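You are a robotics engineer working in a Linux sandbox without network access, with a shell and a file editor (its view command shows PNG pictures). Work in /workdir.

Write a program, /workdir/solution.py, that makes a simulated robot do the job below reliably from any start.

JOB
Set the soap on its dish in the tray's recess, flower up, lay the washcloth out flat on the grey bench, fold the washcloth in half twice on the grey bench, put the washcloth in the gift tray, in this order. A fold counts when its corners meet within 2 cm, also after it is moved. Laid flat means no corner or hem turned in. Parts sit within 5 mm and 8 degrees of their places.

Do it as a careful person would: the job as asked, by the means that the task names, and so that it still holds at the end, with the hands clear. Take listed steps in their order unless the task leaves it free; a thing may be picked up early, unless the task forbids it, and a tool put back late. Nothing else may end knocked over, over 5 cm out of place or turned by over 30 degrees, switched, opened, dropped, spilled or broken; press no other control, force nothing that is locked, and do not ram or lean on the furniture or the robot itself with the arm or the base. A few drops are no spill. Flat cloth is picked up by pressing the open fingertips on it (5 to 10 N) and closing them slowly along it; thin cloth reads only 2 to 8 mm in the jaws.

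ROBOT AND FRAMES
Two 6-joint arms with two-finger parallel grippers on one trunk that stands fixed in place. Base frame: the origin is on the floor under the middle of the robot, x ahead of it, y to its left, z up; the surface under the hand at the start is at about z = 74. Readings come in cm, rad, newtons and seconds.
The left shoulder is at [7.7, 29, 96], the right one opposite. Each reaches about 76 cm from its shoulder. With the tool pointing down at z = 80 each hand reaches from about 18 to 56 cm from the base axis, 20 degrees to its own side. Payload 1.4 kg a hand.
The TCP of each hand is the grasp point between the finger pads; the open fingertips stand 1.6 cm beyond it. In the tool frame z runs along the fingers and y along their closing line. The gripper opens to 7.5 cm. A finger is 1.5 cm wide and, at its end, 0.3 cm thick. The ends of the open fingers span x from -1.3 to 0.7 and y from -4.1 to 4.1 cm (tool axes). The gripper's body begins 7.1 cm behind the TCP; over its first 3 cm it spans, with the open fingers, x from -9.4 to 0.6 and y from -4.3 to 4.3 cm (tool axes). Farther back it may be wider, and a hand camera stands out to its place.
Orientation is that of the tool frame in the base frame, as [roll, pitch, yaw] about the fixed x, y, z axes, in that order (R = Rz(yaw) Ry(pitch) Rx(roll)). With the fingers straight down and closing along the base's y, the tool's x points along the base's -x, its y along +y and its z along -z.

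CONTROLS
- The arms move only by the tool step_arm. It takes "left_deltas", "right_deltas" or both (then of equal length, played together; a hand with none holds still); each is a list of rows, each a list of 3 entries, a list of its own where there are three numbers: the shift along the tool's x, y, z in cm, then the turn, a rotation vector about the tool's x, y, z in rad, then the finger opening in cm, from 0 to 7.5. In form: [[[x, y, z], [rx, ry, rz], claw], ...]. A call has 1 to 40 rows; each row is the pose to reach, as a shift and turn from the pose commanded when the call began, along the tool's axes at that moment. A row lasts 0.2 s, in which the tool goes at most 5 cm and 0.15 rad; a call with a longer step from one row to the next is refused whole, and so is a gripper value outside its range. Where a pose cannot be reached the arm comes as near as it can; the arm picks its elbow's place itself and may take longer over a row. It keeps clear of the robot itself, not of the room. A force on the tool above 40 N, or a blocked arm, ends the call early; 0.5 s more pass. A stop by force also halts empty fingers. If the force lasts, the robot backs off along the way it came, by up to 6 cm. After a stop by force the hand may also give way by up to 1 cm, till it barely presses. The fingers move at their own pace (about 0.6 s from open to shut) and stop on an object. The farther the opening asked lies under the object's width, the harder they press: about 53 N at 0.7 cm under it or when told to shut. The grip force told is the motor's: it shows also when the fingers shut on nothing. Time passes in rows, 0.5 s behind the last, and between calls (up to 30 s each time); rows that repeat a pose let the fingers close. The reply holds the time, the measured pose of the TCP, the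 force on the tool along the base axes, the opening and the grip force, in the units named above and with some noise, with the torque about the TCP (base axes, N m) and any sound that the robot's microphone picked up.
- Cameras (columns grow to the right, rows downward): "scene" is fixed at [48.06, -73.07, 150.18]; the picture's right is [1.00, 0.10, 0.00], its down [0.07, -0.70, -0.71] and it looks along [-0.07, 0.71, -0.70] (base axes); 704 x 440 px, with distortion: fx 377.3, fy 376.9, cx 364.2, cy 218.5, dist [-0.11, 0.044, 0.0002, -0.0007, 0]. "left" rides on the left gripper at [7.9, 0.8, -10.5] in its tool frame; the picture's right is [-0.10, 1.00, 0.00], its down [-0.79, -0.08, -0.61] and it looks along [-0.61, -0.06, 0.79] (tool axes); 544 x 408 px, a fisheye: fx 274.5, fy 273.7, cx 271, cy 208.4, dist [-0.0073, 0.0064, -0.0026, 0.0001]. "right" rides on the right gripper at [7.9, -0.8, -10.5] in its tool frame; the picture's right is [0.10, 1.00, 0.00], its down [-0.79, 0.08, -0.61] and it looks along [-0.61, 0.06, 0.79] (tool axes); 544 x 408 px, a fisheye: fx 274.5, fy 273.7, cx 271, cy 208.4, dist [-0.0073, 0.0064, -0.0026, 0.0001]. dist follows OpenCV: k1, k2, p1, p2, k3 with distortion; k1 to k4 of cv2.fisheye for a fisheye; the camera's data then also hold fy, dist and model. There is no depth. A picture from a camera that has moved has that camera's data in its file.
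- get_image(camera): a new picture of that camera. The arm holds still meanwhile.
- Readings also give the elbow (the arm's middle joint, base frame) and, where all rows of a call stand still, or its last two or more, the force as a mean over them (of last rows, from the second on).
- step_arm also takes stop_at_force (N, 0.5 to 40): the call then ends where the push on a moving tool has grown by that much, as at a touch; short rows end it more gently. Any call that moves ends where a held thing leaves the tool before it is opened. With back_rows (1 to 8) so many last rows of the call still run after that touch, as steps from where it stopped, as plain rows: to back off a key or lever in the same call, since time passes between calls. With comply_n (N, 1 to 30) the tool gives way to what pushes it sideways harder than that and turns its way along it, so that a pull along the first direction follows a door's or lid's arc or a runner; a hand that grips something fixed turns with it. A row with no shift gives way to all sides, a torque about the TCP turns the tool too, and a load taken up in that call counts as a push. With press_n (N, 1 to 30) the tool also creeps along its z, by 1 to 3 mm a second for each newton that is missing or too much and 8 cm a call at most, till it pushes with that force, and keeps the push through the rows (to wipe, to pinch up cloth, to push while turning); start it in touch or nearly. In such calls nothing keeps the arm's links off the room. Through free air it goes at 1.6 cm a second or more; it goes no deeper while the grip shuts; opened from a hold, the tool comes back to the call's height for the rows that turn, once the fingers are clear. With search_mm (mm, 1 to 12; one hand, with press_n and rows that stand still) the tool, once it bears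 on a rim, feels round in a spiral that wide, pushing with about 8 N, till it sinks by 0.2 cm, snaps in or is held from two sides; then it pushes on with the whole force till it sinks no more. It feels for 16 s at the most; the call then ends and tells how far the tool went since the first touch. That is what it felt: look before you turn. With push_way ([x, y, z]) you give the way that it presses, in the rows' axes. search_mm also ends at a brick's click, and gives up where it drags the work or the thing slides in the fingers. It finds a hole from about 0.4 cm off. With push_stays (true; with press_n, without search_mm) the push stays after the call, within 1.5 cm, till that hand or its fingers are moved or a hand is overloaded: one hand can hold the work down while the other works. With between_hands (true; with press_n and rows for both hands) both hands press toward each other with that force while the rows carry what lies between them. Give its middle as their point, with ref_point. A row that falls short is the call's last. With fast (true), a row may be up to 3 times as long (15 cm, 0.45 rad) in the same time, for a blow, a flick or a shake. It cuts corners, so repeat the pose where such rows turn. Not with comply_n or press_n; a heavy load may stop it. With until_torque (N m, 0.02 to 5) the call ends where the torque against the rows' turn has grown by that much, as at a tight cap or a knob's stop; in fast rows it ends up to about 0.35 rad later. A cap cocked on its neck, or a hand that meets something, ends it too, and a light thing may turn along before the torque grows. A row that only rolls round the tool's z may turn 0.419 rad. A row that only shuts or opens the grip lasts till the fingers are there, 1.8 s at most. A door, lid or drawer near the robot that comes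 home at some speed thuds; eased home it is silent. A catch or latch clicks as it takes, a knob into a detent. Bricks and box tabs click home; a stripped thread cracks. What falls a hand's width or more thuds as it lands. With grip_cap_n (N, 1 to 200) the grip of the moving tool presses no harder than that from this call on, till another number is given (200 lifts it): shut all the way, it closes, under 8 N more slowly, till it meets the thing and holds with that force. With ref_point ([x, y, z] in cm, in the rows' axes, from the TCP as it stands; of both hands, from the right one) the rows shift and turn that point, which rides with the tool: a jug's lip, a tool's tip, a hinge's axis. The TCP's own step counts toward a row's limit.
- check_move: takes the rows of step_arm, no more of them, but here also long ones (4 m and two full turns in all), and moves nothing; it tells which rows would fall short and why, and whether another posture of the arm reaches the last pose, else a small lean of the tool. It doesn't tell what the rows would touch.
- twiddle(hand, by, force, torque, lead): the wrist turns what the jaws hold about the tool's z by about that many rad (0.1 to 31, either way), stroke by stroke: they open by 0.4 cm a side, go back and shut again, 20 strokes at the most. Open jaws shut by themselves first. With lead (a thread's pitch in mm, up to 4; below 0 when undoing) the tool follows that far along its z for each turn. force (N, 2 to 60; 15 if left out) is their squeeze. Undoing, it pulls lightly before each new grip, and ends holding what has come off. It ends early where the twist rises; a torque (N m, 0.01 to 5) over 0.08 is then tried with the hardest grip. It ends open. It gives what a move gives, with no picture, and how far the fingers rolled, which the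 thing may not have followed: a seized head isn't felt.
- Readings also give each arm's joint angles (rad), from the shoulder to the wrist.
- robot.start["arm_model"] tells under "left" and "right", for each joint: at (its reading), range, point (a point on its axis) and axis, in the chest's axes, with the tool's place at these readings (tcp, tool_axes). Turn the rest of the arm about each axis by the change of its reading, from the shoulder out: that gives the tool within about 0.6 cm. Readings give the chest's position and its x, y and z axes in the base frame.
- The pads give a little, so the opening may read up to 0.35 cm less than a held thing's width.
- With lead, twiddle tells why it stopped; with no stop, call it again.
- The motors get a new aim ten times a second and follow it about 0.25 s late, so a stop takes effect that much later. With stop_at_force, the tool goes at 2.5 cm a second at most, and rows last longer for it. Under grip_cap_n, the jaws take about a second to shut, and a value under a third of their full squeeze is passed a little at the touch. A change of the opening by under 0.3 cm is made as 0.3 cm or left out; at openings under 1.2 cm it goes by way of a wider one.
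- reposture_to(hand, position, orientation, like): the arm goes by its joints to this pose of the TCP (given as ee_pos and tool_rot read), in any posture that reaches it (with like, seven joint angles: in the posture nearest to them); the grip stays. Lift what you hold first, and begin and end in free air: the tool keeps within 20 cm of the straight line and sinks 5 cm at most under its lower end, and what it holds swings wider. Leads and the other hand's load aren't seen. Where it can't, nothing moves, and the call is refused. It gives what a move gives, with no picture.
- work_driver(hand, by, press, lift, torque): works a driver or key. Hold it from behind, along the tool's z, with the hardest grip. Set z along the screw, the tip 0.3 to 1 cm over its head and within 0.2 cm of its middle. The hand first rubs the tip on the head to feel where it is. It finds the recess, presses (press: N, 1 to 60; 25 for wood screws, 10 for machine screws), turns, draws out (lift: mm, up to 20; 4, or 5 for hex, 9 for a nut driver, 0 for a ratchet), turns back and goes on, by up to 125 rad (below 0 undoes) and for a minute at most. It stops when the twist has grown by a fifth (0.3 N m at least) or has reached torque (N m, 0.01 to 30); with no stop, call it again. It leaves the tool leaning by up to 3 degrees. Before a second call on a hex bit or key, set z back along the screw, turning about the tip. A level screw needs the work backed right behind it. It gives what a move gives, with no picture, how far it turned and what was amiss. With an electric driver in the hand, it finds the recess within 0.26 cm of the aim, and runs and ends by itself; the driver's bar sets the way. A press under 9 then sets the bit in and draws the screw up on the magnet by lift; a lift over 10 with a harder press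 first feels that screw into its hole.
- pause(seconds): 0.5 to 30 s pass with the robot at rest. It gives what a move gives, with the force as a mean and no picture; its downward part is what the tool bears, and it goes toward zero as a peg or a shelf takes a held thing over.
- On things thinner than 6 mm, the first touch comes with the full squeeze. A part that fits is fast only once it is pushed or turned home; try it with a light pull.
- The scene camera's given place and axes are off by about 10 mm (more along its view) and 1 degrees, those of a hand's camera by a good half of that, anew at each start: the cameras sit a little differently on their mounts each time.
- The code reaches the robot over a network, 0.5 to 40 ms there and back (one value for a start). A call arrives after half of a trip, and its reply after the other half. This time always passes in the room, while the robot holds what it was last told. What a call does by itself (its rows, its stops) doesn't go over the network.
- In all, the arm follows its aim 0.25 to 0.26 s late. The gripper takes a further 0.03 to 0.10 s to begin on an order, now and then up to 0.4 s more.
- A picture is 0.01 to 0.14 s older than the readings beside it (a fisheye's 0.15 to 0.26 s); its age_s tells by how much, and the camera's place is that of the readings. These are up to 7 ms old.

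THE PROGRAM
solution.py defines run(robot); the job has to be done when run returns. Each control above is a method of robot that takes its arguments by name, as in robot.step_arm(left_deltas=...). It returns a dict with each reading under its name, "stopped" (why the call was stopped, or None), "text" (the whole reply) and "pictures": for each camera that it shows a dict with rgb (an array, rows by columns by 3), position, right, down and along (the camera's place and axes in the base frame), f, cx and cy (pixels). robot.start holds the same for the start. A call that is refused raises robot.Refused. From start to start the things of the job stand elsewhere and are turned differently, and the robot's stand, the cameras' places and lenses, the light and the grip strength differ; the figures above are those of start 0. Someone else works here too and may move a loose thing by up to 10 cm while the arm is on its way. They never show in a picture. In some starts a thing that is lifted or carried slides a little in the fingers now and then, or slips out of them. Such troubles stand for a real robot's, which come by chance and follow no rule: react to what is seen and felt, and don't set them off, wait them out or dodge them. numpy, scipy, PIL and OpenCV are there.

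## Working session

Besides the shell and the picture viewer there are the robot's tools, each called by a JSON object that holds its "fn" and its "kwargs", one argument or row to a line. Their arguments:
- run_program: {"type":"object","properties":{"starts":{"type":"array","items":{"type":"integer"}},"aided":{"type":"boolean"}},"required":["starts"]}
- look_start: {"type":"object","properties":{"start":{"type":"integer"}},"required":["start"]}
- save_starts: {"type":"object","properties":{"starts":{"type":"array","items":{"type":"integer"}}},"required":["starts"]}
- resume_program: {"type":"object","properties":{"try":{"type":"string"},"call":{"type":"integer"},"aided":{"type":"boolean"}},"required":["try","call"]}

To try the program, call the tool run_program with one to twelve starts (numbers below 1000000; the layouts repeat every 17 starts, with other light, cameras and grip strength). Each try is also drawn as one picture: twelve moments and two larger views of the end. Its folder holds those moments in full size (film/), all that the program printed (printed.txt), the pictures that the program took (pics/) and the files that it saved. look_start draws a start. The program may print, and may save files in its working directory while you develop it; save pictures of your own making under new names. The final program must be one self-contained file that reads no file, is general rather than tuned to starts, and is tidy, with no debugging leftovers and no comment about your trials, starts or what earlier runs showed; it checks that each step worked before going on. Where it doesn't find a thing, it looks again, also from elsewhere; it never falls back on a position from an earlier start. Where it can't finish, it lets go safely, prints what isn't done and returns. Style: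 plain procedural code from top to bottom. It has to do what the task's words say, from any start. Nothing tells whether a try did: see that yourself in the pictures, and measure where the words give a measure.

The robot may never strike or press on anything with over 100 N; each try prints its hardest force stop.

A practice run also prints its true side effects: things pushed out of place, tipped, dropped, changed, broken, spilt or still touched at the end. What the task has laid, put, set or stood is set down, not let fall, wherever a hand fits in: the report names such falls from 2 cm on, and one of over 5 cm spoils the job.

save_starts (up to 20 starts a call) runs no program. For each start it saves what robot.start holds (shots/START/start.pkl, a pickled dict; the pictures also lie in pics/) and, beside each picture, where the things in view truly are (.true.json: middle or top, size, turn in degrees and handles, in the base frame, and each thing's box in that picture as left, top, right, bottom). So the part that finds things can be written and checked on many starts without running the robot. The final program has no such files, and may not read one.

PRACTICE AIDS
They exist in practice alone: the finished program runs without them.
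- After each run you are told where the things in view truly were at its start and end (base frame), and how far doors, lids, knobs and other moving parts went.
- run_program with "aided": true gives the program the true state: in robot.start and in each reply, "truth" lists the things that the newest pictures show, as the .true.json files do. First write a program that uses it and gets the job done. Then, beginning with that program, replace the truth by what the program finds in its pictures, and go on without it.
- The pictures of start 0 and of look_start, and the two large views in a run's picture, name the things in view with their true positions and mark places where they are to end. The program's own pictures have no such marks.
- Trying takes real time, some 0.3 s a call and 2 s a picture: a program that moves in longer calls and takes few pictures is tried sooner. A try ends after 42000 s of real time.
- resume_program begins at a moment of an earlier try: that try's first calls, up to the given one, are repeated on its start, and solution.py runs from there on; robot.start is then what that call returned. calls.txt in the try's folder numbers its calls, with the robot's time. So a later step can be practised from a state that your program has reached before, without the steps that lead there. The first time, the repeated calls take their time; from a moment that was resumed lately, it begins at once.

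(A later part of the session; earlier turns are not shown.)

```bash
cd /workdir; ls; wc -l src/* dev/*
```

```text
dev
mont.py
pics
runs
shots
solution.py
src
start0
viz
    48 src/10_head.py
   351 src/20_arm.py
   214 src/30_cam.py
   150 src/40_cal.py
   150 src/45_find.py
   240 src/50_things.py
   140 src/60_cloth.py
   223 src/70_spread.py
   135 src/80_fold.py
    22 dev/a1.py
    70 dev/a2.py
    22 dev/a3.py
    21 dev/a4.py
    17 dev/a5.py
    16 dev/b1.py
    25 dev/b2.py
    17 dev/b3.py
    17 dev/b4.py
    15 dev/b5.py
    14 dev/b6.py
    16 dev/b7.py
    39 dev/c1.py
    79 dev/c2.py
    22 dev/c2x.py
    98 dev/c3.py
    28 dev/c3x.py
   111 dev/c4.py
    34 dev/c4x.py
    16 dev/cal_0.pkl
    16 dev/cal_9.pkl
    62 dev/cam.py
    77 dev/cx.py
     6 dev/d1.py
    24 dev/e1.py
    24 dev/e2.py
    29 dev/e3.py
    73 dev/harness.py
    23 dev/kin.py
    13 dev/lay.py
     9 dev/lg.py
    96 dev/lib0.py
    11 dev/mk.py
    24 dev/off.py
    21 dev/sheet.py
    12 dev/show.py
    11 dev/sm.py
    23 dev/t_cal.py
    46 dev/t_cal2.py
    18 dev/t_cal3.py
  2968 total
```

```bash
cd /workdir; cat src/10_head.py src/20_arm.py
```

```text
"""Packs a gift tray: dish into the recess, soap onto the dish, washcloth spread, folded twice, laid in.

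Lengths are in cm, angles of poses in degrees. A pose is [x, y, z, yaw, pitch, roll, opening] of the
point between the fingertips; yaw 0 closes along the base's y, pitch leans the tips forward.
"""
import cv2
import numpy as np
from scipy.ndimage import gaussian_filter1d, map_coordinates
from scipy.optimize import least_squares
from scipy.spatial.transform import Rotation

HANDS = ("left", "right")
SIDE = {"left": 1.0, "right": -1.0}
UP = np.array([0.0, 0.0, 1.0])
OPEN = 7.5
BENCH_Z = 74.0

# The arm's links and the joint ranges that plans keep to (azimuth, shoulder, elbow, three of the wrist).
SHOULDER_OUT, UPPER_ARM, FOREARM, ELBOW_BEND = 2.0, 26.4, 25.224, 0.2402
WRIST_LINK, TOOL_ASIDE, TOOL_LENGTH = 7.4, 4.4, 16.63
JOINT_LOW = np.array([-2.0, -1.40, 0.75, -1.48, -1.40, -2.0])
JOINT_HIGH = np.array([2.0, 1.95, 2.90, 1.48, 1.40, 2.0])
HOME_JOINTS = np.array([0.0, 0.75, 1.55, 0.84, 0.0, 0.0])
FINGERTIP = np.array([0.45, 0.0, 1.6])
FINGERTIP_SPAN = 7.84

# The things' sizes; places on the tray are given along its length, from its middle.
TRAY_SIZE = np.array([29.6, 21.2, 3.4])
BOARD_SIZE = np.array([22.0, 11.0, 0.9])
RECESS_AT, RECESS_FLOOR = -10.35, 2.9
COMPARTMENT_AT, COMPARTMENT_FLOOR, DIVIDER_AT = 4.2, 0.6, -5.8
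DISH_SIZE = np.array([5.6, 8.6, 2.5])
DISH_BASE, DISH_SLATS, DISH_BAR = 1.5, 1.9, 1.1
SOAP_RADIUS, SOAP_HEIGHT = 2.5, 2.4
CLOTH_SIDE, CLOTH_LAYER = 29.3, 0.28

state = {}
arms = {}
world = {}


class GiveUp(Exception):
    """A step could not be done."""


class Mishap(Exception):
    """The cloth did not come out as meant and has to be taken up anew."""


# ---------------------------------------------------------------- geometry

def spin(vector):
    return Rotation.from_rotvec(vector).as_matrix()


def spin_of(matrix):
    return Rotation.from_matrix(matrix).as_rotvec()


def yawed(degrees):
    return spin(UP * np.radians(degrees))


def heading(vector):
    return np.degrees(np.arctan2(vector[1], vector[0]))


def towards(degrees):
    return np.array([np.cos(np.radians(degrees)), np.sin(np.radians(degrees))])


def wrap(degrees, period=360.0):
    return (degrees + period / 2) % period - period / 2


def length(vector):
    return np.linalg.norm(vector, axis=-1)


def unit(vector):
    return vector / (length(vector)[..., None] + 1e-9)


def ramp(values, zero, one):
    return np.clip((values - zero) / (one - zero), 0.0, 1.0)


def across(vector):
    """A level direction turned a quarter turn to the left."""
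    return np.array([-vector[1], vector[0]])


def tool_axes(yaw, pitch, roll):
    lean = Rotation.from_euler("xyz", [roll, -pitch, yaw], degrees=True).as_matrix()
    return lean @ np.diag([-1.0, 1.0, -1.0])


def tool_angles(axes):
    roll, pitch, yaw = Rotation.from_matrix(axes @ np.diag([-1.0, 1.0, -1.0])).as_euler("xyz", degrees=True)
    return np.array([yaw, -pitch, roll])


def outward(hand, place):
    """The heading from the arm's shoulder to a place."""
    return heading(np.asarray(place)[:2] - arms[hand]["base"][:2])


def forward_kinematics(hand, joints):
    azimuth, shoulder, elbow, pitch, swing, roll = (np.asarray(joints)[..., i, None] for i in range(6))
    out = np.concatenate([np.cos(azimuth), np.sin(azimuth), 0 * azimuth], -1)
    lean, forearm = np.pi - shoulder - elbow - pitch, shoulder + elbow - ELBOW_BEND
    link = np.sin(lean) * out - np.cos(lean) * UP
    hinge = np.cos(lean) * out + np.sin(lean) * UP
    wrist = (arms[hand]["base"] + WRIST_LINK * link
             + (SHOULDER_OUT + UPPER_ARM * np.sin(shoulder) + FOREARM * np.sin(forearm)) * out
             + (UPPER_ARM * np.cos(shoulder) + FOREARM * np.cos(forearm)) * UP)
    z = np.cos(swing) * link + np.sin(swing) * np.cross(UP, out)
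    x = -np.cos(roll) * hinge - np.sin(roll) * np.cross(hinge, z)
    return wrist + TOOL_ASIDE * x + TOOL_LENGTH * z, np.stack([x, np.cross(z, x), z], -1)


def inverse_kinematics(hand, place, axes):
    x, z = axes[:, 0], axes[:, 2]
    wrist = place - TOOL_ASIDE * x - TOOL_LENGTH * z - arms[hand]["base"]
    azimuth = np.arctan2(wrist[1], wrist[0])
    out = np.array([np.cos(azimuth), np.sin(azimuth), 0.0])
    lean = np.arctan2(z @ out, -z[2])
    far = wrist @ out - SHOULDER_OUT - WRIST_LINK * np.sin(lean)
    high = wrist[2] + WRIST_LINK * np.cos(lean)
    bend = np.arccos(np.clip((far ** 2 + high ** 2 - UPPER_ARM ** 2 - FOREARM ** 2) / (2 * UPPER_ARM * FOREARM), -1, 1))
    shoulder = np.arctan2(far, high) - np.arctan2(FOREARM * np.sin(bend), UPPER_ARM + FOREARM * np.cos(bend))
    hinge = np.cos(lean) * out + np.sin(lean) * UP
    return np.array([azimuth, shoulder, bend + ELBOW_BEND, np.pi - lean - shoulder - bend - ELBOW_BEND,
                     np.arcsin(z[1] * out[0] - z[0] * out[1]), np.arctan2(-x @ np.cross(hinge, z), -x @ hinge)])


def joint_error(joints, errors):
    """True less read joint angles: a constant offset and a sag under the arm's weight."""
    _, shoulder, elbow, pitch, swing, _ = np.moveaxis(np.asarray(joints), -1, 0)
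    at_wrist = np.sin(shoulder + elbow + pitch) * np.cos(swing)
    at_elbow = at_wrist + 2.6 * np.sin(shoulder + elbow - ELBOW_BEND)
    at_swing = np.cos(shoulder + elbow + pitch) * np.sin(swing)
    load = np.stack([at_elbow + 4 * np.sin(shoulder), at_elbow, at_wrist, at_swing], -1)
    none = 0 * load[..., :1]
    return errors[:6] + np.concatenate([none, load * errors[6:10], none], -1)


def base_error(hand, errors):
    """The tilt and shift of the whole arm, the shift being given for the tool in its home posture."""
    tilt, home = spin(np.r_[errors[13:15], 0.0]), HOME_JOINTS
    read, bent = forward_kinematics(hand, np.array([home, home + joint_error(home, errors)]))[0]
    return tilt, read + errors[10:13] - tilt @ bent


def true_kinematics(hand, joints, errors):
    tilt, shift = base_error(hand, errors)
    place, axes = forward_kinematics(hand, joints + joint_error(joints, errors))
    return tilt @ place + shift, tilt @ axes


def set_errors(hand, errors):
    arms[hand].update(errors=errors, base_error=base_error(hand, errors))


def read_tool(hand):
    readings = state["readings"]
    return np.array(readings[hand + "_ee_pos"]), Rotation.from_euler("xyz", readings[hand + "_tool_rot"]).as_matrix()


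def read_joints(hand):
    return inverse_kinematics(hand, *read_tool(hand))


def true_tool(hand):
    """Where the fingertips are now, and the tool's axes, with the arm's errors taken out."""
    place, axes = true_kinematics(hand, read_joints(hand), arms[hand]["errors"])
    return place + axes @ arms[hand]["tip"], axes


def true_pose(hand):
    place, axes = true_tool(hand)
    return np.r_[place, tool_angles(axes), arms[hand]["aim"][6]]


def joints_for(hand, pose, lean=0.0):
    """The joint readings that bring the fingertips to a pose, leant outward by so many degrees."""
    along = towards(outward(hand, pose))
    axes = spin(np.radians(lean) * np.array([along[1], -along[0], 0.0])) @ tool_axes(*pose[3:6])
    tilt, shift = arms[hand]["base_error"]
    joints = inverse_kinematics(hand, (pose[:3] - axes @ arms[hand]["tip"] - shift) @ tilt, tilt.T @ axes)
    return joints - joint_error(joints - joint_error(joints, arms[hand]["errors"]), arms[hand]["errors"])


def reachable(hand, pose, lean=0.0, margin=0.0):
    joints = joints_for(hand, np.asarray(pose, float), lean)
    return bool(np.all(joints > JOINT_LOW + margin) and np.all(joints < JOINT_HIGH - margin))


def needed_lean(hand, pose):
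    """The least lean, outward or else inward, with which the arm reaches a pose, or None."""
    if reachable(hand, pose):
        return 0.0
    for lean in (*range(5, 95, 5), *range(-5, -35, -5)):
        if reachable(hand, pose, lean):
            short, enough = lean - 5.0 * np.sign(lean), float(lean)
            while abs(enough - short) > 0.2:
                middle = (short + enough) / 2
                short, enough = (short, middle) if reachable(hand, pose, middle) else (middle, enough)
            return enough
    return None


def pitched(hand, pose, most=40):
    """The pose with the least further pitch that the arm reaches it with, or None."""
    for pitch in np.arange(pose[4], most + 0.1, 2.0):
        trial = np.r_[pose[:4], pitch, pose[5:]]
        if reachable(hand, trial, margin=0.02):
            return trial
    return None


def pose_at(place, z, yaw, pitch=0.0, roll=0.0, opening=0.0):
    return np.r_[place[0], place[1], z, yaw, pitch, roll, opening]


def shifted(pose, shift):
    return pose + np.r_[shift, np.zeros(7 - len(shift))]


def raised(pose, height):
    return shifted(pose, UP * height)


def opened(pose, opening):
    return np.r_[pose[:6], opening]


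# ---------------------------------------------------------------- motion

def begin(robot):
    state.update(robot=robot, readings=dict(robot.start), bench_tint={})
    world.clear()
    chest = np.array(robot.start["chest position"])
    for hand in HANDS:
        points = np.array(robot.start["arm_model"][hand]["point"])
        arms[hand] = {"base": np.round(chest + [points[0, 0], points[0, 1], points[1, 2]], 1),
                      "tip": FINGERTIP, "aim": np.r_[np.zeros(6), robot.start[hand + "_finger_gap"]]}
        set_errors(hand, ERROR_MEAN)
        take_bearings(hand)


def take_bearings(hand):
    """Goes on from the measured pose, where the commanded one is not known."""
    arms[hand].update(sent=read_tool(hand), aim=true_pose(hand))


def aim_of(hand):
    return arms[hand]["aim"].copy()


def opening_of(hand):
    return state["readings"][hand + "_finger_gap"]


def line(start, goal, step=4.0):
    """Rows from one pose to another, at most a step apart."""
    change = goal - start
    count = int(np.ceil(max(length(change[:3]) / step, np.abs(change[3:6]).sum() / (1.7 * max(step, 2.0)), 1.0)))
    return [start + change * (i + 1) / count for i in range(count)]


def through(start, goals, step=4.0):
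    rows = []
    for goal in goals:
        rows += line(rows[-1] if rows else start, goal, step)
    return rows


def stretched(rows, start, count):
    """The same path in so many rows."""
    path = np.array([start] + list(rows))
    at = np.linspace(0, len(rows), count + 1)[1:]
    return list(np.array([np.interp(at, np.arange(len(path)), column) for column in path.T]).T)


def commands_for(paths):
    """Turns poses into the arms' own terms, with rows put in where a step would be too long."""
    count = max(len(rows) for rows in paths.values())
    joints = {}
    for hand, rows in paths.items():
        joints[hand] = [np.r_[inverse_kinematics(hand, *arms[hand]["sent"]), arms[hand]["aim"][6]]]
        for pose in stretched(rows, arms[hand]["aim"], count):
            lean = needed_lean(hand, pose)
            if lean is None:
                raise GiveUp(f"the {hand} hand does not reach {np.round(pose[:4])}")
            joints[hand].append(np.r_[joints_for(hand, pose, lean), pose[6]])
    parts = np.ones(count)
    for hand in paths:
        places, axes = forward_kinematics(hand, np.array(joints[hand])[:, :6])
        turns = length(spin_of(axes[1:] @ axes[:-1].transpose(0, 2, 1)))
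        bends = np.abs(np.diff(joints[hand], axis=0))[:, :6].max(1)
        parts = np.ceil(np.max([parts, turns / 0.13, bends / 0.16, length(np.diff(places, axis=0)) / 4.6], 0))
    at = np.concatenate([i + np.arange(1, n + 1) / n for i, n in enumerate(parts)])
    commands = {}
    for hand in paths:
        rows = np.array([np.interp(at, np.arange(count + 1), column) for column in np.array(joints[hand]).T]).T
        commands[hand] = (*forward_kinematics(hand, rows[:, :6]), rows[:, 6])
    return commands


def play(paths, **options):
    """Runs rows of poses for one hand or both. Returns why the arm stopped early, or None."""
    commands = commands_for(paths)
    count = len(next(iter(commands.values()))[2])
    size = 40 if options else 20
    for first in range(0, count, size):
        deltas = {}
        for hand, (places, axes, openings) in commands.items():
            place, frame = arms[hand]["sent"]
            span = range(first, min(first + size, count))
            deltas[hand + "_deltas"] = [[((places[i] - place) @ frame).round(2).tolist(),
                                         spin_of(frame.T @ axes[i]).round(4).tolist(),
                                         float(openings[i].clip(0, OPEN).round(2))] for i in span]
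            arms[hand]["sent"] = places[span[-1]], axes[span[-1]]
            arms[hand]["aim"] = opened(paths[hand][-1], openings[span[-1]])
        reply = state["robot"].step_arm(**deltas, **options)
        state["readings"].update(reply)
        if reply["stopped"]:
            for hand in paths:
                take_bearings(hand)
            return reply["stopped"]
    return None


def move(hand, *goals, step=4.0, **options):
    return play({hand: through(aim_of(hand), goals, step)}, **options)


def move_both(goals, step=4.0):
    return play({hand: line(aim_of(hand), goal, step) for hand, goal in goals.items()})


def set_opening(hand, opening, **options):
    return play({hand: [opened(aim_of(hand), opening)]}, **options)


def come_to_rest(hand):
    for _ in range(4):
        before = read_joints(hand)
        state["readings"].update(state["robot"].pause(seconds=0.5))
        if np.abs(read_joints(hand) - before).max() < 0.02:
            break


def settle(hand, goal, within=0.15, tries=3, from_here=False):
    """Moves to a pose in free air and works off what the joints' friction leaves."""
    if not from_here:
        move(hand, goal, step=2.0)
    for _ in range(tries):
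        miss = goal[:3] - true_tool(hand)[0]
        if length(miss) < within:
            break
        move(hand, aim_of(hand) + np.r_[0.8 * miss, 0, 0, 0, 0])


def press(hand, force, rows, **options):
    """Pushes straight down with a force while the hand goes through these rows."""
    down = (-UP @ arms[hand]["sent"][1]).tolist()
    play({hand: rows}, press_n=force, push_way=down, **options)
    take_bearings(hand)
    place, axes = arms[hand]["sent"]
    arms[hand]["sent"] = place - UP * force / 12.0, axes
    arms[hand]["aim"][2] -= force / 12.0


def lift_off(hand, height, step=1.0):
    """Rises from a touch, after which the arm's command is known again."""
    move(hand, raised(aim_of(hand), height), step=step)
    place, axes = read_tool(hand)
    arms[hand].update(sent=(place, axes), aim=true_pose(hand))


def rest_pose(hand):
    return np.array([25.0, 28.0 * SIDE[hand], 98.0, 0.0, 0.0, 0.0, arms[hand]["aim"][6]])


def travel(hand, goal, height=86.0):
    """Goes to a pose by way of a height that clears all that lies on the bench."""
    start = aim_of(hand)
    legs = [raised(start, height - start[2])] if start[2] < height - 0.5 else []
    legs += [raised(goal, height - goal[2])] if goal[2] < height - 0.5 else []
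    return move(hand, *legs, goal)


def park(*hands):
    for hand in hands:
        if length(aim_of(hand)[:3] - rest_pose(hand)[:3]) > 1.0:
            travel(hand, rest_pose(hand))
```

```bash
cd /workdir; cat src/30_cam.py src/40_cal.py
```

```text
# ---------------------------------------------------------------- pictures

def to_pixels(lens, points):
    """Pixels of points given in the camera's own axes."""
    k = lens["dist"]
    if lens["model"] == "fisheye":
        radius = np.hypot(points[..., 0], points[..., 1]) + 1e-9
        angle = np.arctan2(radius, points[..., 2])
        square = angle ** 2
        scale = angle * (1 + square * (k[0] + square * (k[1] + square * (k[2] + square * k[3])))) / radius
        x, y = points[..., 0] * scale, points[..., 1] * scale
    else:
        depth = np.maximum(points[..., 2], 1e-3)
        a, b = np.clip(points[..., 0] / depth, -2, 2), np.clip(points[..., 1] / depth, -2, 2)
        square = a * a + b * b
        scale = 1 + square * (k[0] + square * (k[1] + square * k[4]))
        x = a * scale + 2 * k[2] * a * b + k[3] * (square + 2 * a * a)
        y = b * scale + k[2] * (square + 2 * b * b) + 2 * k[3] * a * b
    return np.stack([lens["f"] * x + lens["cx"], lens["fy"] * y + lens["cy"]], -1)


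def project(view, points):
    return to_pixels(view, (np.asarray(points) - view["eye"]) @ view["frame"])


def sight_lines(view, pixels):
    """The directions, in the base frame, that pixels look along."""
    pixels = np.asarray(pixels, np.float64)
    matrix = np.array([[view["f"], 0, view["cx"]], [0, view["fy"], view["cy"]], [0, 0, 1]])
    undistort = cv2.fisheye.undistortPoints if view["model"] == "fisheye" else cv2.undistortPoints
    flat = undistort(pixels.reshape(-1, 1, 2), matrix, np.array(view["dist"], np.float64)).reshape(-1, 2)
    return (unit(np.c_[flat, np.ones(len(flat))]) @ view["frame"].T).reshape(pixels.shape[:-1] + (3,))


def on_level(view, pixels, z):
    lines = sight_lines(view, pixels)
    return view["eye"] + lines * ((z - view["eye"][2]) / np.minimum(lines[..., 2:], -1e-3))


def sample(image, pixels):
    return map_coordinates(image, [pixels[..., 1], pixels[..., 0]], order=1, mode="nearest")


def in_picture(view, pixels, border=3):
    height, width = view["gray"].shape
    return ((pixels[..., 0] > border) & (pixels[..., 0] < width - 1 - border)
            & (pixels[..., 1] > border) & (pixels[..., 1] < height - 1 - border))


def camera_errors(camera):
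    return state.get("scene_errors", np.zeros(6)) if camera == "scene" else arms[camera]["errors"]


def camera_place(view, errors):
    """A camera's true place and axes, given the errors of its mount and of the arm that carries it."""
    eye, frame = view["mount"]
    eye, frame = eye + errors[-6:-3], spin(errors[-3:]) @ frame
    if view["camera"] == "scene":
        return eye, frame
    place, axes = true_kinematics(view["camera"], view["joints"], errors)
    return place + axes @ eye, axes @ frame


def make_view(camera, picture):
    """A picture with its camera's true place and its colours as tints against the bench's."""
    view = {key: picture[key] for key in ("f", "fy", "cx", "cy", "dist", "model")}
    eye = np.array(picture["position"])
    frame = spin(spin_of(np.array([picture["right"], picture["down"], picture["along"]]).T))
    view.update(camera=camera, mount=(eye, frame))
    if camera != "scene":
        place, axes = read_tool(camera)
        mount = arms[camera].setdefault("mount", ((eye - place) @ axes, axes.T @ frame))
        view.update(mount=mount, joints=read_joints(camera), opening=opening_of(camera))
    view["eye"], view["frame"] = camera_place(view, camera_errors(camera))
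    rgb = picture["rgb"].astype(np.float32)
    smooth = np.log(cv2.GaussianBlur(rgb, (0, 0), 0.8) + 5)
    tint = smooth[..., :2] - smooth[..., 1:]
    gray = rgb.mean(2)
    if camera not in state["bench_tint"]:
        state["bench_tint"][camera] = bench_tint(tint, gray)
    bench = state["bench_tint"][camera]
    red, yellow = tint[..., 0] - bench[0], tint[..., 1] - bench[1]
    view.update(rgb=rgb * np.exp([-bench[0], 0, bench[1]]).astype(np.float32), gray=gray, red=red, yellow=yellow)
    view["wood"] = (red > 0.12) & (yellow > 0.16) & (gray > 25)
    view["cloth"] = ramp(yellow, 0.07, 0.22) * (red < 0.08) * (gray > 20) * (rgb[..., 0] < 248)
    rosy = ramp(red - 0.7 * yellow, 0.08, 0.16) * (gray > 20)
    view["dish"] = np.minimum(rosy, ramp(yellow, 0.11, 0.22))
    view["soap"] = np.min([rosy, ramp(yellow, 0.24, 0.12), ramp(red, 0.13, 0.22)], 0)
    view["bench"] = (np.abs(red) < 0.055) & (np.abs(yellow) < 0.09) & (gray > 30)
    level = cv2.GaussianBlur(gray, (0, 0), 1.0)
    dark = (level < 68) & (yellow < 0.14) & (red < 0.25) & ((cv2.GaussianBlur(red, (0, 0), 1.5) > 0.04) | (level < 30))
    view["dark"] = cv2.dilate(dark.astype(np.uint8), np.ones((5, 5), np.uint8))
    return view


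def bench_tint(tint, gray):
    """The bench is the greenest of the large grey areas."""
    grey = tint[(gray > 70) & (gray < 235) & (np.abs(tint[..., 1] - 0.04) < 0.12) & (np.abs(tint[..., 0] + 0.05) < 0.2)]
    greenest = grey[grey[:, 0] < np.percentile(grey[:, 0], 10) + 0.04]
    return np.median(greenest, 0)


def look(camera):
    if camera != "scene":
        come_to_rest(camera)
    return make_view(camera, state["robot"].get_image(camera=camera)["pictures"][camera])


def top_view(view, layer, grid, z):
    """A layer of a picture as it lies on a level; where the picture does not reach it is NaN."""
    pixels = project(view, np.dstack([grid, np.full(grid.shape[:2], z)])).astype(np.float32)
    return cv2.remap(np.asarray(layer, np.float32), pixels[..., 0], pixels[..., 1], cv2.INTER_LINEAR,
                     borderValue=(np.nan,) * 3)


def make_grid(low, high, cell):
    return np.dstack(np.meshgrid(np.arange(low[0], high[0], cell), np.arange(low[1], high[1], cell), indexing="ij"))


# ---------------------------------------------------------------- boxes and their outlines

def placed(place, points):
    """Points of a thing that stands at [x, y, z of its foot, yaw], in the base frame."""
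    return np.asarray(points) @ yawed(place[3]).T + place[:3]


def box_outline(size, eye, step):
    """Points on a box's outline as seen from an eye (in the box's axes), with the edges' directions."""
    half, middle = size / 2, UP * size[2] / 2
    eye = eye - middle
    points, directions = [], []
    for a in range(3):
        b, c = (a + 1) % 3, (a + 2) % 3
        for sign_b, sign_c in ((1, 1), (1, -1), (-1, 1), (-1, -1)):
            if (sign_b * eye[b] > half[b]) != (sign_c * eye[c] > half[c]):
                edge = np.zeros((max(int((size[a] - 0.6) / step), 1), 3))
                edge[:, a] = np.linspace(-1, 1, len(edge) + 2)[1:-1] * (half[a] - 0.2)
                edge[:, b], edge[:, c] = sign_b * half[b], sign_c * half[c]
                points.append(edge + middle)
                directions.append(np.tile(np.eye(3)[a], (len(edge), 1)))
    return np.vstack(points), np.vstack(directions)


def outline_in(view, place, size, step=0.8):
    """A box's outline points, their pixels and the outward normals there."""
    points, directions = box_outline(size, (view["eye"] - place[:3]) @ yawed(place[3]), step)
    pixels = project(view, placed(place, points))
    along = unit(project(view, placed(place, points + 0.05 * directions)) - pixels)
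    normals = np.c_[along[:, 1], -along[:, 0]]
    inward = project(view, placed(place, points + 0.02 * (UP * size[2] / 2 - points))) - pixels
    return points, pixels, normals * -np.sign((inward * normals).sum(1, keepdims=True))


def steepest_fall(layer, pixels, normals, reach, allowed=None):
    """Along each normal, the pixel where a layer falls most steeply, and by how much a pixel."""
    steps = np.arange(-reach - 2, reach + 2.01, 0.5)
    probes = pixels[:, None] + steps[None, :, None] * normals[:, None]
    fall = -2 * gaussian_filter1d(sample(layer, probes), 2, axis=1, order=1)
    merit = fall * (1 - 0.3 * np.abs(steps) / (reach + 2))
    if allowed is not None:
        merit = merit * allowed(probes, normals[:, None])
    rows, best = np.arange(len(pixels)), merit.argmax(1).clip(1, len(steps) - 2)
    before, peak, after = (fall[rows, best + i] for i in (-1, 0, 1))
    shift = np.clip(0.5 * (before - after) / np.minimum(before - 2 * peak + after, -1e-6), -1, 1)
    return probes[rows, best] + 0.5 * shift[:, None] * normals, merit[rows, best]


def wood_edges(view, place, size, reach):
    """The outline points of a wooden box that are seen, with their normals and the pixels found."""
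    points, pixels, normals = outline_in(view, place, size)
    wood = view["wood"].astype(np.float32)
    found, merit = steepest_fall(
        view["rgb"][..., 0] - view["rgb"][..., 2], pixels, normals, reach,
        lambda probes, out: (sample(wood, probes + 4 * out) < 0.5) & (sample(wood, probes - 2 * out) > 0.5))
    good = (merit > 4) & in_picture(view, pixels) & in_picture(view, found) & (sample(view["dark"], found) == 0)
    return points[good], normals[good], found[good]


def find_box(views, size, avoid=None):
    """Searches the bench for a wooden box: wood inside its rim and none outside. Gives its place and score."""
    cell, band = 0.5, 1.5
    grid = make_grid((5, -75), (90, 70), cell)
    wood = sum(np.nan_to_num(top_view(view, view["wood"], grid, BENCH_Z + 0.7 * size[2]), nan=0.3) for view in views)
    wood = wood / len(views) * (length(np.abs(grid) - [6, 20]) < 75)
    if avoid is not None:
        wood[(np.abs((grid - avoid[:2]) @ yawed(avoid[3])[:2, :2]) < TRAY_SIZE[:2] / 2 + 4).all(2)] = 0
    patch = make_grid((-23, -23), (23 + cell / 2,) * 2, cell)
    best = (None, -np.inf)
    for yaw in range(-90, 90, 3):
        beyond = (np.abs(patch @ yawed(yaw)[:2, :2]) - size[:2] / 2).max(2)
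        inside, outside = beyond < -0.5, (beyond > 0.8) & (beyond < 0.8 + 2 * band)
        kernel = (inside / inside.sum() - outside / outside.sum()).astype(np.float32)
        scores = cv2.filter2D(wood, -1, kernel, borderType=cv2.BORDER_CONSTANT)
        at = np.unravel_index(scores.argmax(), scores.shape)
        if scores[at] > best[1]:
            best = np.r_[grid[at], BENCH_Z, yaw], scores[at]
    return best


def refine_box(views, place, size, reaches=(12, 6, 3)):
    """Fits a wooden box's place on the bench to its outline. Gives the place and the share of it that fits."""
    def misses(change, edges):
        trial = place + np.insert(change, 2, 0)
        return np.concatenate([((project(view, placed(trial, points)) - found) * normals).sum(1)
                               for view, (points, normals, found) in zip(views, edges)] + [0.01 * change])

    for reach in reaches:
        edges = [wood_edges(view, place, size, reach) for view in views]
        fit = least_squares(misses, np.zeros(3), args=(edges,), loss="cauchy", f_scale=max(0.7, reach / 5))
        place = place + np.insert(fit.x, 2, 0)
    whole = sum(len(outline_in(view, place, size)[0]) for view in views)
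    return place, np.sum(np.abs(fit.fun[:-3]) < 1.5) / whole


# ---------------------------------------------------------------- calibration

# Expected errors of an arm: six joint offsets, four sags, its shift and tilt, its camera's shift and turn.
ERROR_MEAN = np.r_[np.zeros(6), 0.002, -0.003, 0.011, 0.008, np.zeros(4), -0.015, np.zeros(6)]
ERROR_SPREAD = np.r_[0.007, 0.018, 0.018, 0.07, 0.03, 0.06, 0.003, 0.006, 0.012, 0.01,
                     [0.6] * 3, 0.006, 0.012, [0.6] * 3, [0.007] * 3]
SCENE_SPREAD = np.r_[[1.2] * 3, [0.015] * 3]

# Views of a wooden box: yaw against the arm's heading, pitch, roll and the camera's distance.
SURVEY = ((0, 5, 0, 33), (75, 5, 12, 27), (30, 20, -12, 28), (0, -5, 0, 23), (-30, 20, 12, 25), (-75, 5, -12, 27))


def viewing_pose(hand, target, yaw, pitch, roll, distance):
    """A pose from which the hand's camera has a target in the part of its picture clear of the fingers."""
    axes = tool_axes(outward(hand, target) + yaw, pitch, roll)
    eye = target[:3] - distance * axes @ [-0.28, 0, 0.96]
    tip = eye - axes @ ([7.9, 0, -10.5] - FINGERTIP)
    tip = np.clip(tip, [24, -46, 84], [70, max(30.0, target[1]), 108])
    return np.r_[tip, outward(hand, tip) + yaw, pitch, roll, arms[hand]["aim"][6]]


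def rough_wrist_offsets(hand, views, boxes):
    """The offsets of the wrist's joints that best bring the boxes' outlines onto the wood's."""
    blurred = [cv2.GaussianBlur(view["wood"].astype(np.float32), (0, 0), 4) for view in views]
    outlines = [[(placed(place, points), normals) for place, size in boxes
                 for points, _, normals in [outline_in(view, place, size, 1.5)]] for view in views]

    def score(errors):
        total = 0.0
        for view, wood, outline in zip(views, blurred, outlines):
            eye, frame = camera_place(view, errors)
            for points, normals in outline:
                pixels = to_pixels(view, (points - eye) @ frame)
                contrast = sample(wood, pixels - 7 * normals) - sample(wood, pixels + 7 * normals)
                total += contrast @ in_picture(view, pixels)
        return total

    errors = arms[hand]["errors"].copy()
    for joint in (3, 4, 5, 3, 4, 5):
        trials = [np.r_[errors[:joint], offset, errors[joint + 1:]] for offset in np.arange(-0.16, 0.161, 0.01)]
        errors = max(trials, key=score)
    return errors


def adjust(views, boxes):
    """Fits the errors of arms and cameras, and the boxes' places, to the outlines in all the views."""
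    spans = {"left": slice(0, 21), "right": slice(21, 42), "scene": slice(42, 48)}
    mean = np.r_[ERROR_MEAN, ERROR_MEAN, np.zeros(6 + 3 * len(boxes))]
    spread = np.r_[ERROR_SPREAD, ERROR_SPREAD, SCENE_SPREAD, [3.0, 3.0, 5.0] * len(boxes)]
    values = np.r_[arms["left"]["errors"], arms["right"]["errors"], camera_errors("scene"), mean[48:]]

    def box_places(values):
        return [place + np.insert(values[48 + 3 * i:51 + 3 * i], 2, 0) for i, (place, _) in enumerate(boxes)]

    def view_misses(view, edges, values):
        eye, frame = camera_place(view, values[spans[view["camera"]]])
        return np.concatenate([((to_pixels(view, (placed(place, points) - eye) @ frame) - found) * normals).sum(1)
                               for place, (points, normals, found) in zip(box_places(values), edges)])

    for reach in (20, 14, 10, 6, 4, 3, 3, 3):
        normal, gradient, fitting = np.diag(spread ** -2), (values - mean) / spread ** 2, []
        for view in views:
            view["eye"], view["frame"] = camera_place(view, values[spans[view["camera"]]])
            edges = [wood_edges(view, place, size, reach) for place, (_, size) in zip(box_places(values), boxes)]
            misses = view_misses(view, edges, values)
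            slopes = np.zeros((len(misses), len(values)))
            for i in np.r_[np.arange(48)[spans[view["camera"]]], 48:len(values)]:
                slopes[:, i] = (view_misses(view, edges, values + 1e-4 * np.eye(len(values))[i]) - misses) / 1e-4
            weights = 0.25 / (1 + (misses / (reach / 3)) ** 2) / max(1.0, reach / 4)
            normal += slopes.T @ (weights[:, None] * slopes)
            gradient += slopes.T @ (weights * misses)
            fitting.append(np.sum(np.abs(misses) < 1.5) / max(len(misses), 20))
        values = values - np.linalg.solve(normal, gradient)
    for hand in HANDS:
        set_errors(hand, values[spans[hand]])
    state["scene_errors"] = values[spans["scene"]]
    for view in views:
        view["eye"], view["frame"] = camera_place(view, camera_errors(view["camera"]))
    return box_places(values), np.array(fitting)


def find_fingertips(hand, views):
    """Measures the point between the fingertips in the tool's axes, from views with the fingers open."""
    stack = np.percentile([view["gray"] / np.median(view["gray"][:150]) for view in views], 70, axis=0)
    eye, frame = views[0]["mount"]
    errors = arms[hand]["errors"]
    camera = dict(views[0], eye=eye + errors[-6:-3], frame=spin(errors[-3:]) @ frame)
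    arms[hand]["fingers"] = cv2.dilate((stack < 0.62).astype(np.uint8), np.ones((5, 5), np.uint8))
    tips = []
    for side in (-1, 1):
        left, top = (project(camera, FINGERTIP + [0, side * FINGERTIP_SPAN / 2, 0]) - [35, 35]).astype(int)
        patch = cv2.resize(stack[top:top + 75, left:left + 70].astype(np.float32), None, fx=4, fy=4,
                           interpolation=cv2.INTER_CUBIC)
        level = (np.percentile(patch, 2) + np.median(patch)) / 2
        _, labels, stats, _ = cv2.connectedComponentsWithStats((patch < level).astype(np.uint8))
        rows, columns = np.nonzero(labels == 1 + stats[1:, cv2.CC_STAT_AREA].argmax())
        end = rows < rows.min() + 12
        tips.append((np.array([columns[end].mean(), rows.min() + 1.0]) + 0.5) / 4 - 0.5 + [left, top])
    first, second = sight_lines(camera, tips)
    far_first, far_second = np.linalg.lstsq(np.c_[-first, second], [0, FINGERTIP_SPAN, 0], rcond=None)[0]
    return camera["eye"] + (far_first * first + far_second * second) / 2


def survey_boxes():
    """Finds the tray and the board roughly: from the fixed camera, and failing that from the hands."""
    views = [look("scene")]
    for attempt in range(3):
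        tray, tray_score = find_box(views, TRAY_SIZE)
        board, board_score = find_box(views, BOARD_SIZE, avoid=tray)
        if min(tray_score, board_score) > 0.5:
            break
        move_both({hand: np.r_[28 + 6 * attempt, 24 * SIDE[hand], 106, 0, 15, 0, OPEN] for hand in HANDS})
        views = [look(hand) for hand in HANDS]
    if tray_score < 0.35:
        raise GiveUp("the tray was not found")
    boxes = [(tray, TRAY_SIZE)] + [(board, BOARD_SIZE)] * int(board_score > 0.35)
    return [(refine_box(views, place, size)[0], size) for place, size in boxes]


def calibrate():
    """Learns how arms and cameras err by looking at the tray and the board from many postures."""
    move_both({hand: opened(rest_pose(hand), OPEN) for hand in HANDS})
    for _ in range(3):
        boxes = survey_boxes()
        views = [look("scene")]
        middle = (boxes[0][0] + boxes[-1][0]) / 2
        for hand in HANDS:
            own = max((place for place, _ in boxes), key=lambda place: place[1] * SIDE[hand])
            poses = [viewing_pose(hand, own, *angles) for angles in SURVEY]
            poses += [np.r_[middle[0] + ahead, middle[1] + aside * SIDE[hand], z, yaw * SIDE[hand], pitch, 0, OPEN]
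                      for ahead, aside, z, yaw, pitch in ((-2, 8, 86, -10, 10), (-6, -4, 92, -50, 15), (-10, 6, 103, -15, 12))]
            own_views = []
            for pose in poses:
                if needed_lean(hand, pose) is not None and not move(hand, pose):
                    own_views.append(look(hand))
            park(hand)
            set_errors(hand, rough_wrist_offsets(hand, own_views, boxes))
            views += own_views
        places, fitting = adjust(views, boxes)
        if np.mean(fitting > 0.6) > 0.75:
            break
    else:
        raise GiveUp("the cameras' views of the tray do not agree")
    world.update(tray=np.r_[places[0][:3], wrap(places[0][3], 180)], board=places[1] if len(places) > 1 else None)
    world["front"] = find_front_edge(views[0])
    for hand in HANDS:
        arms[hand]["tip"] = find_fingertips(hand, [view for view in views if view["camera"] == hand])
        arms[hand]["aim"] = true_pose(hand)
```

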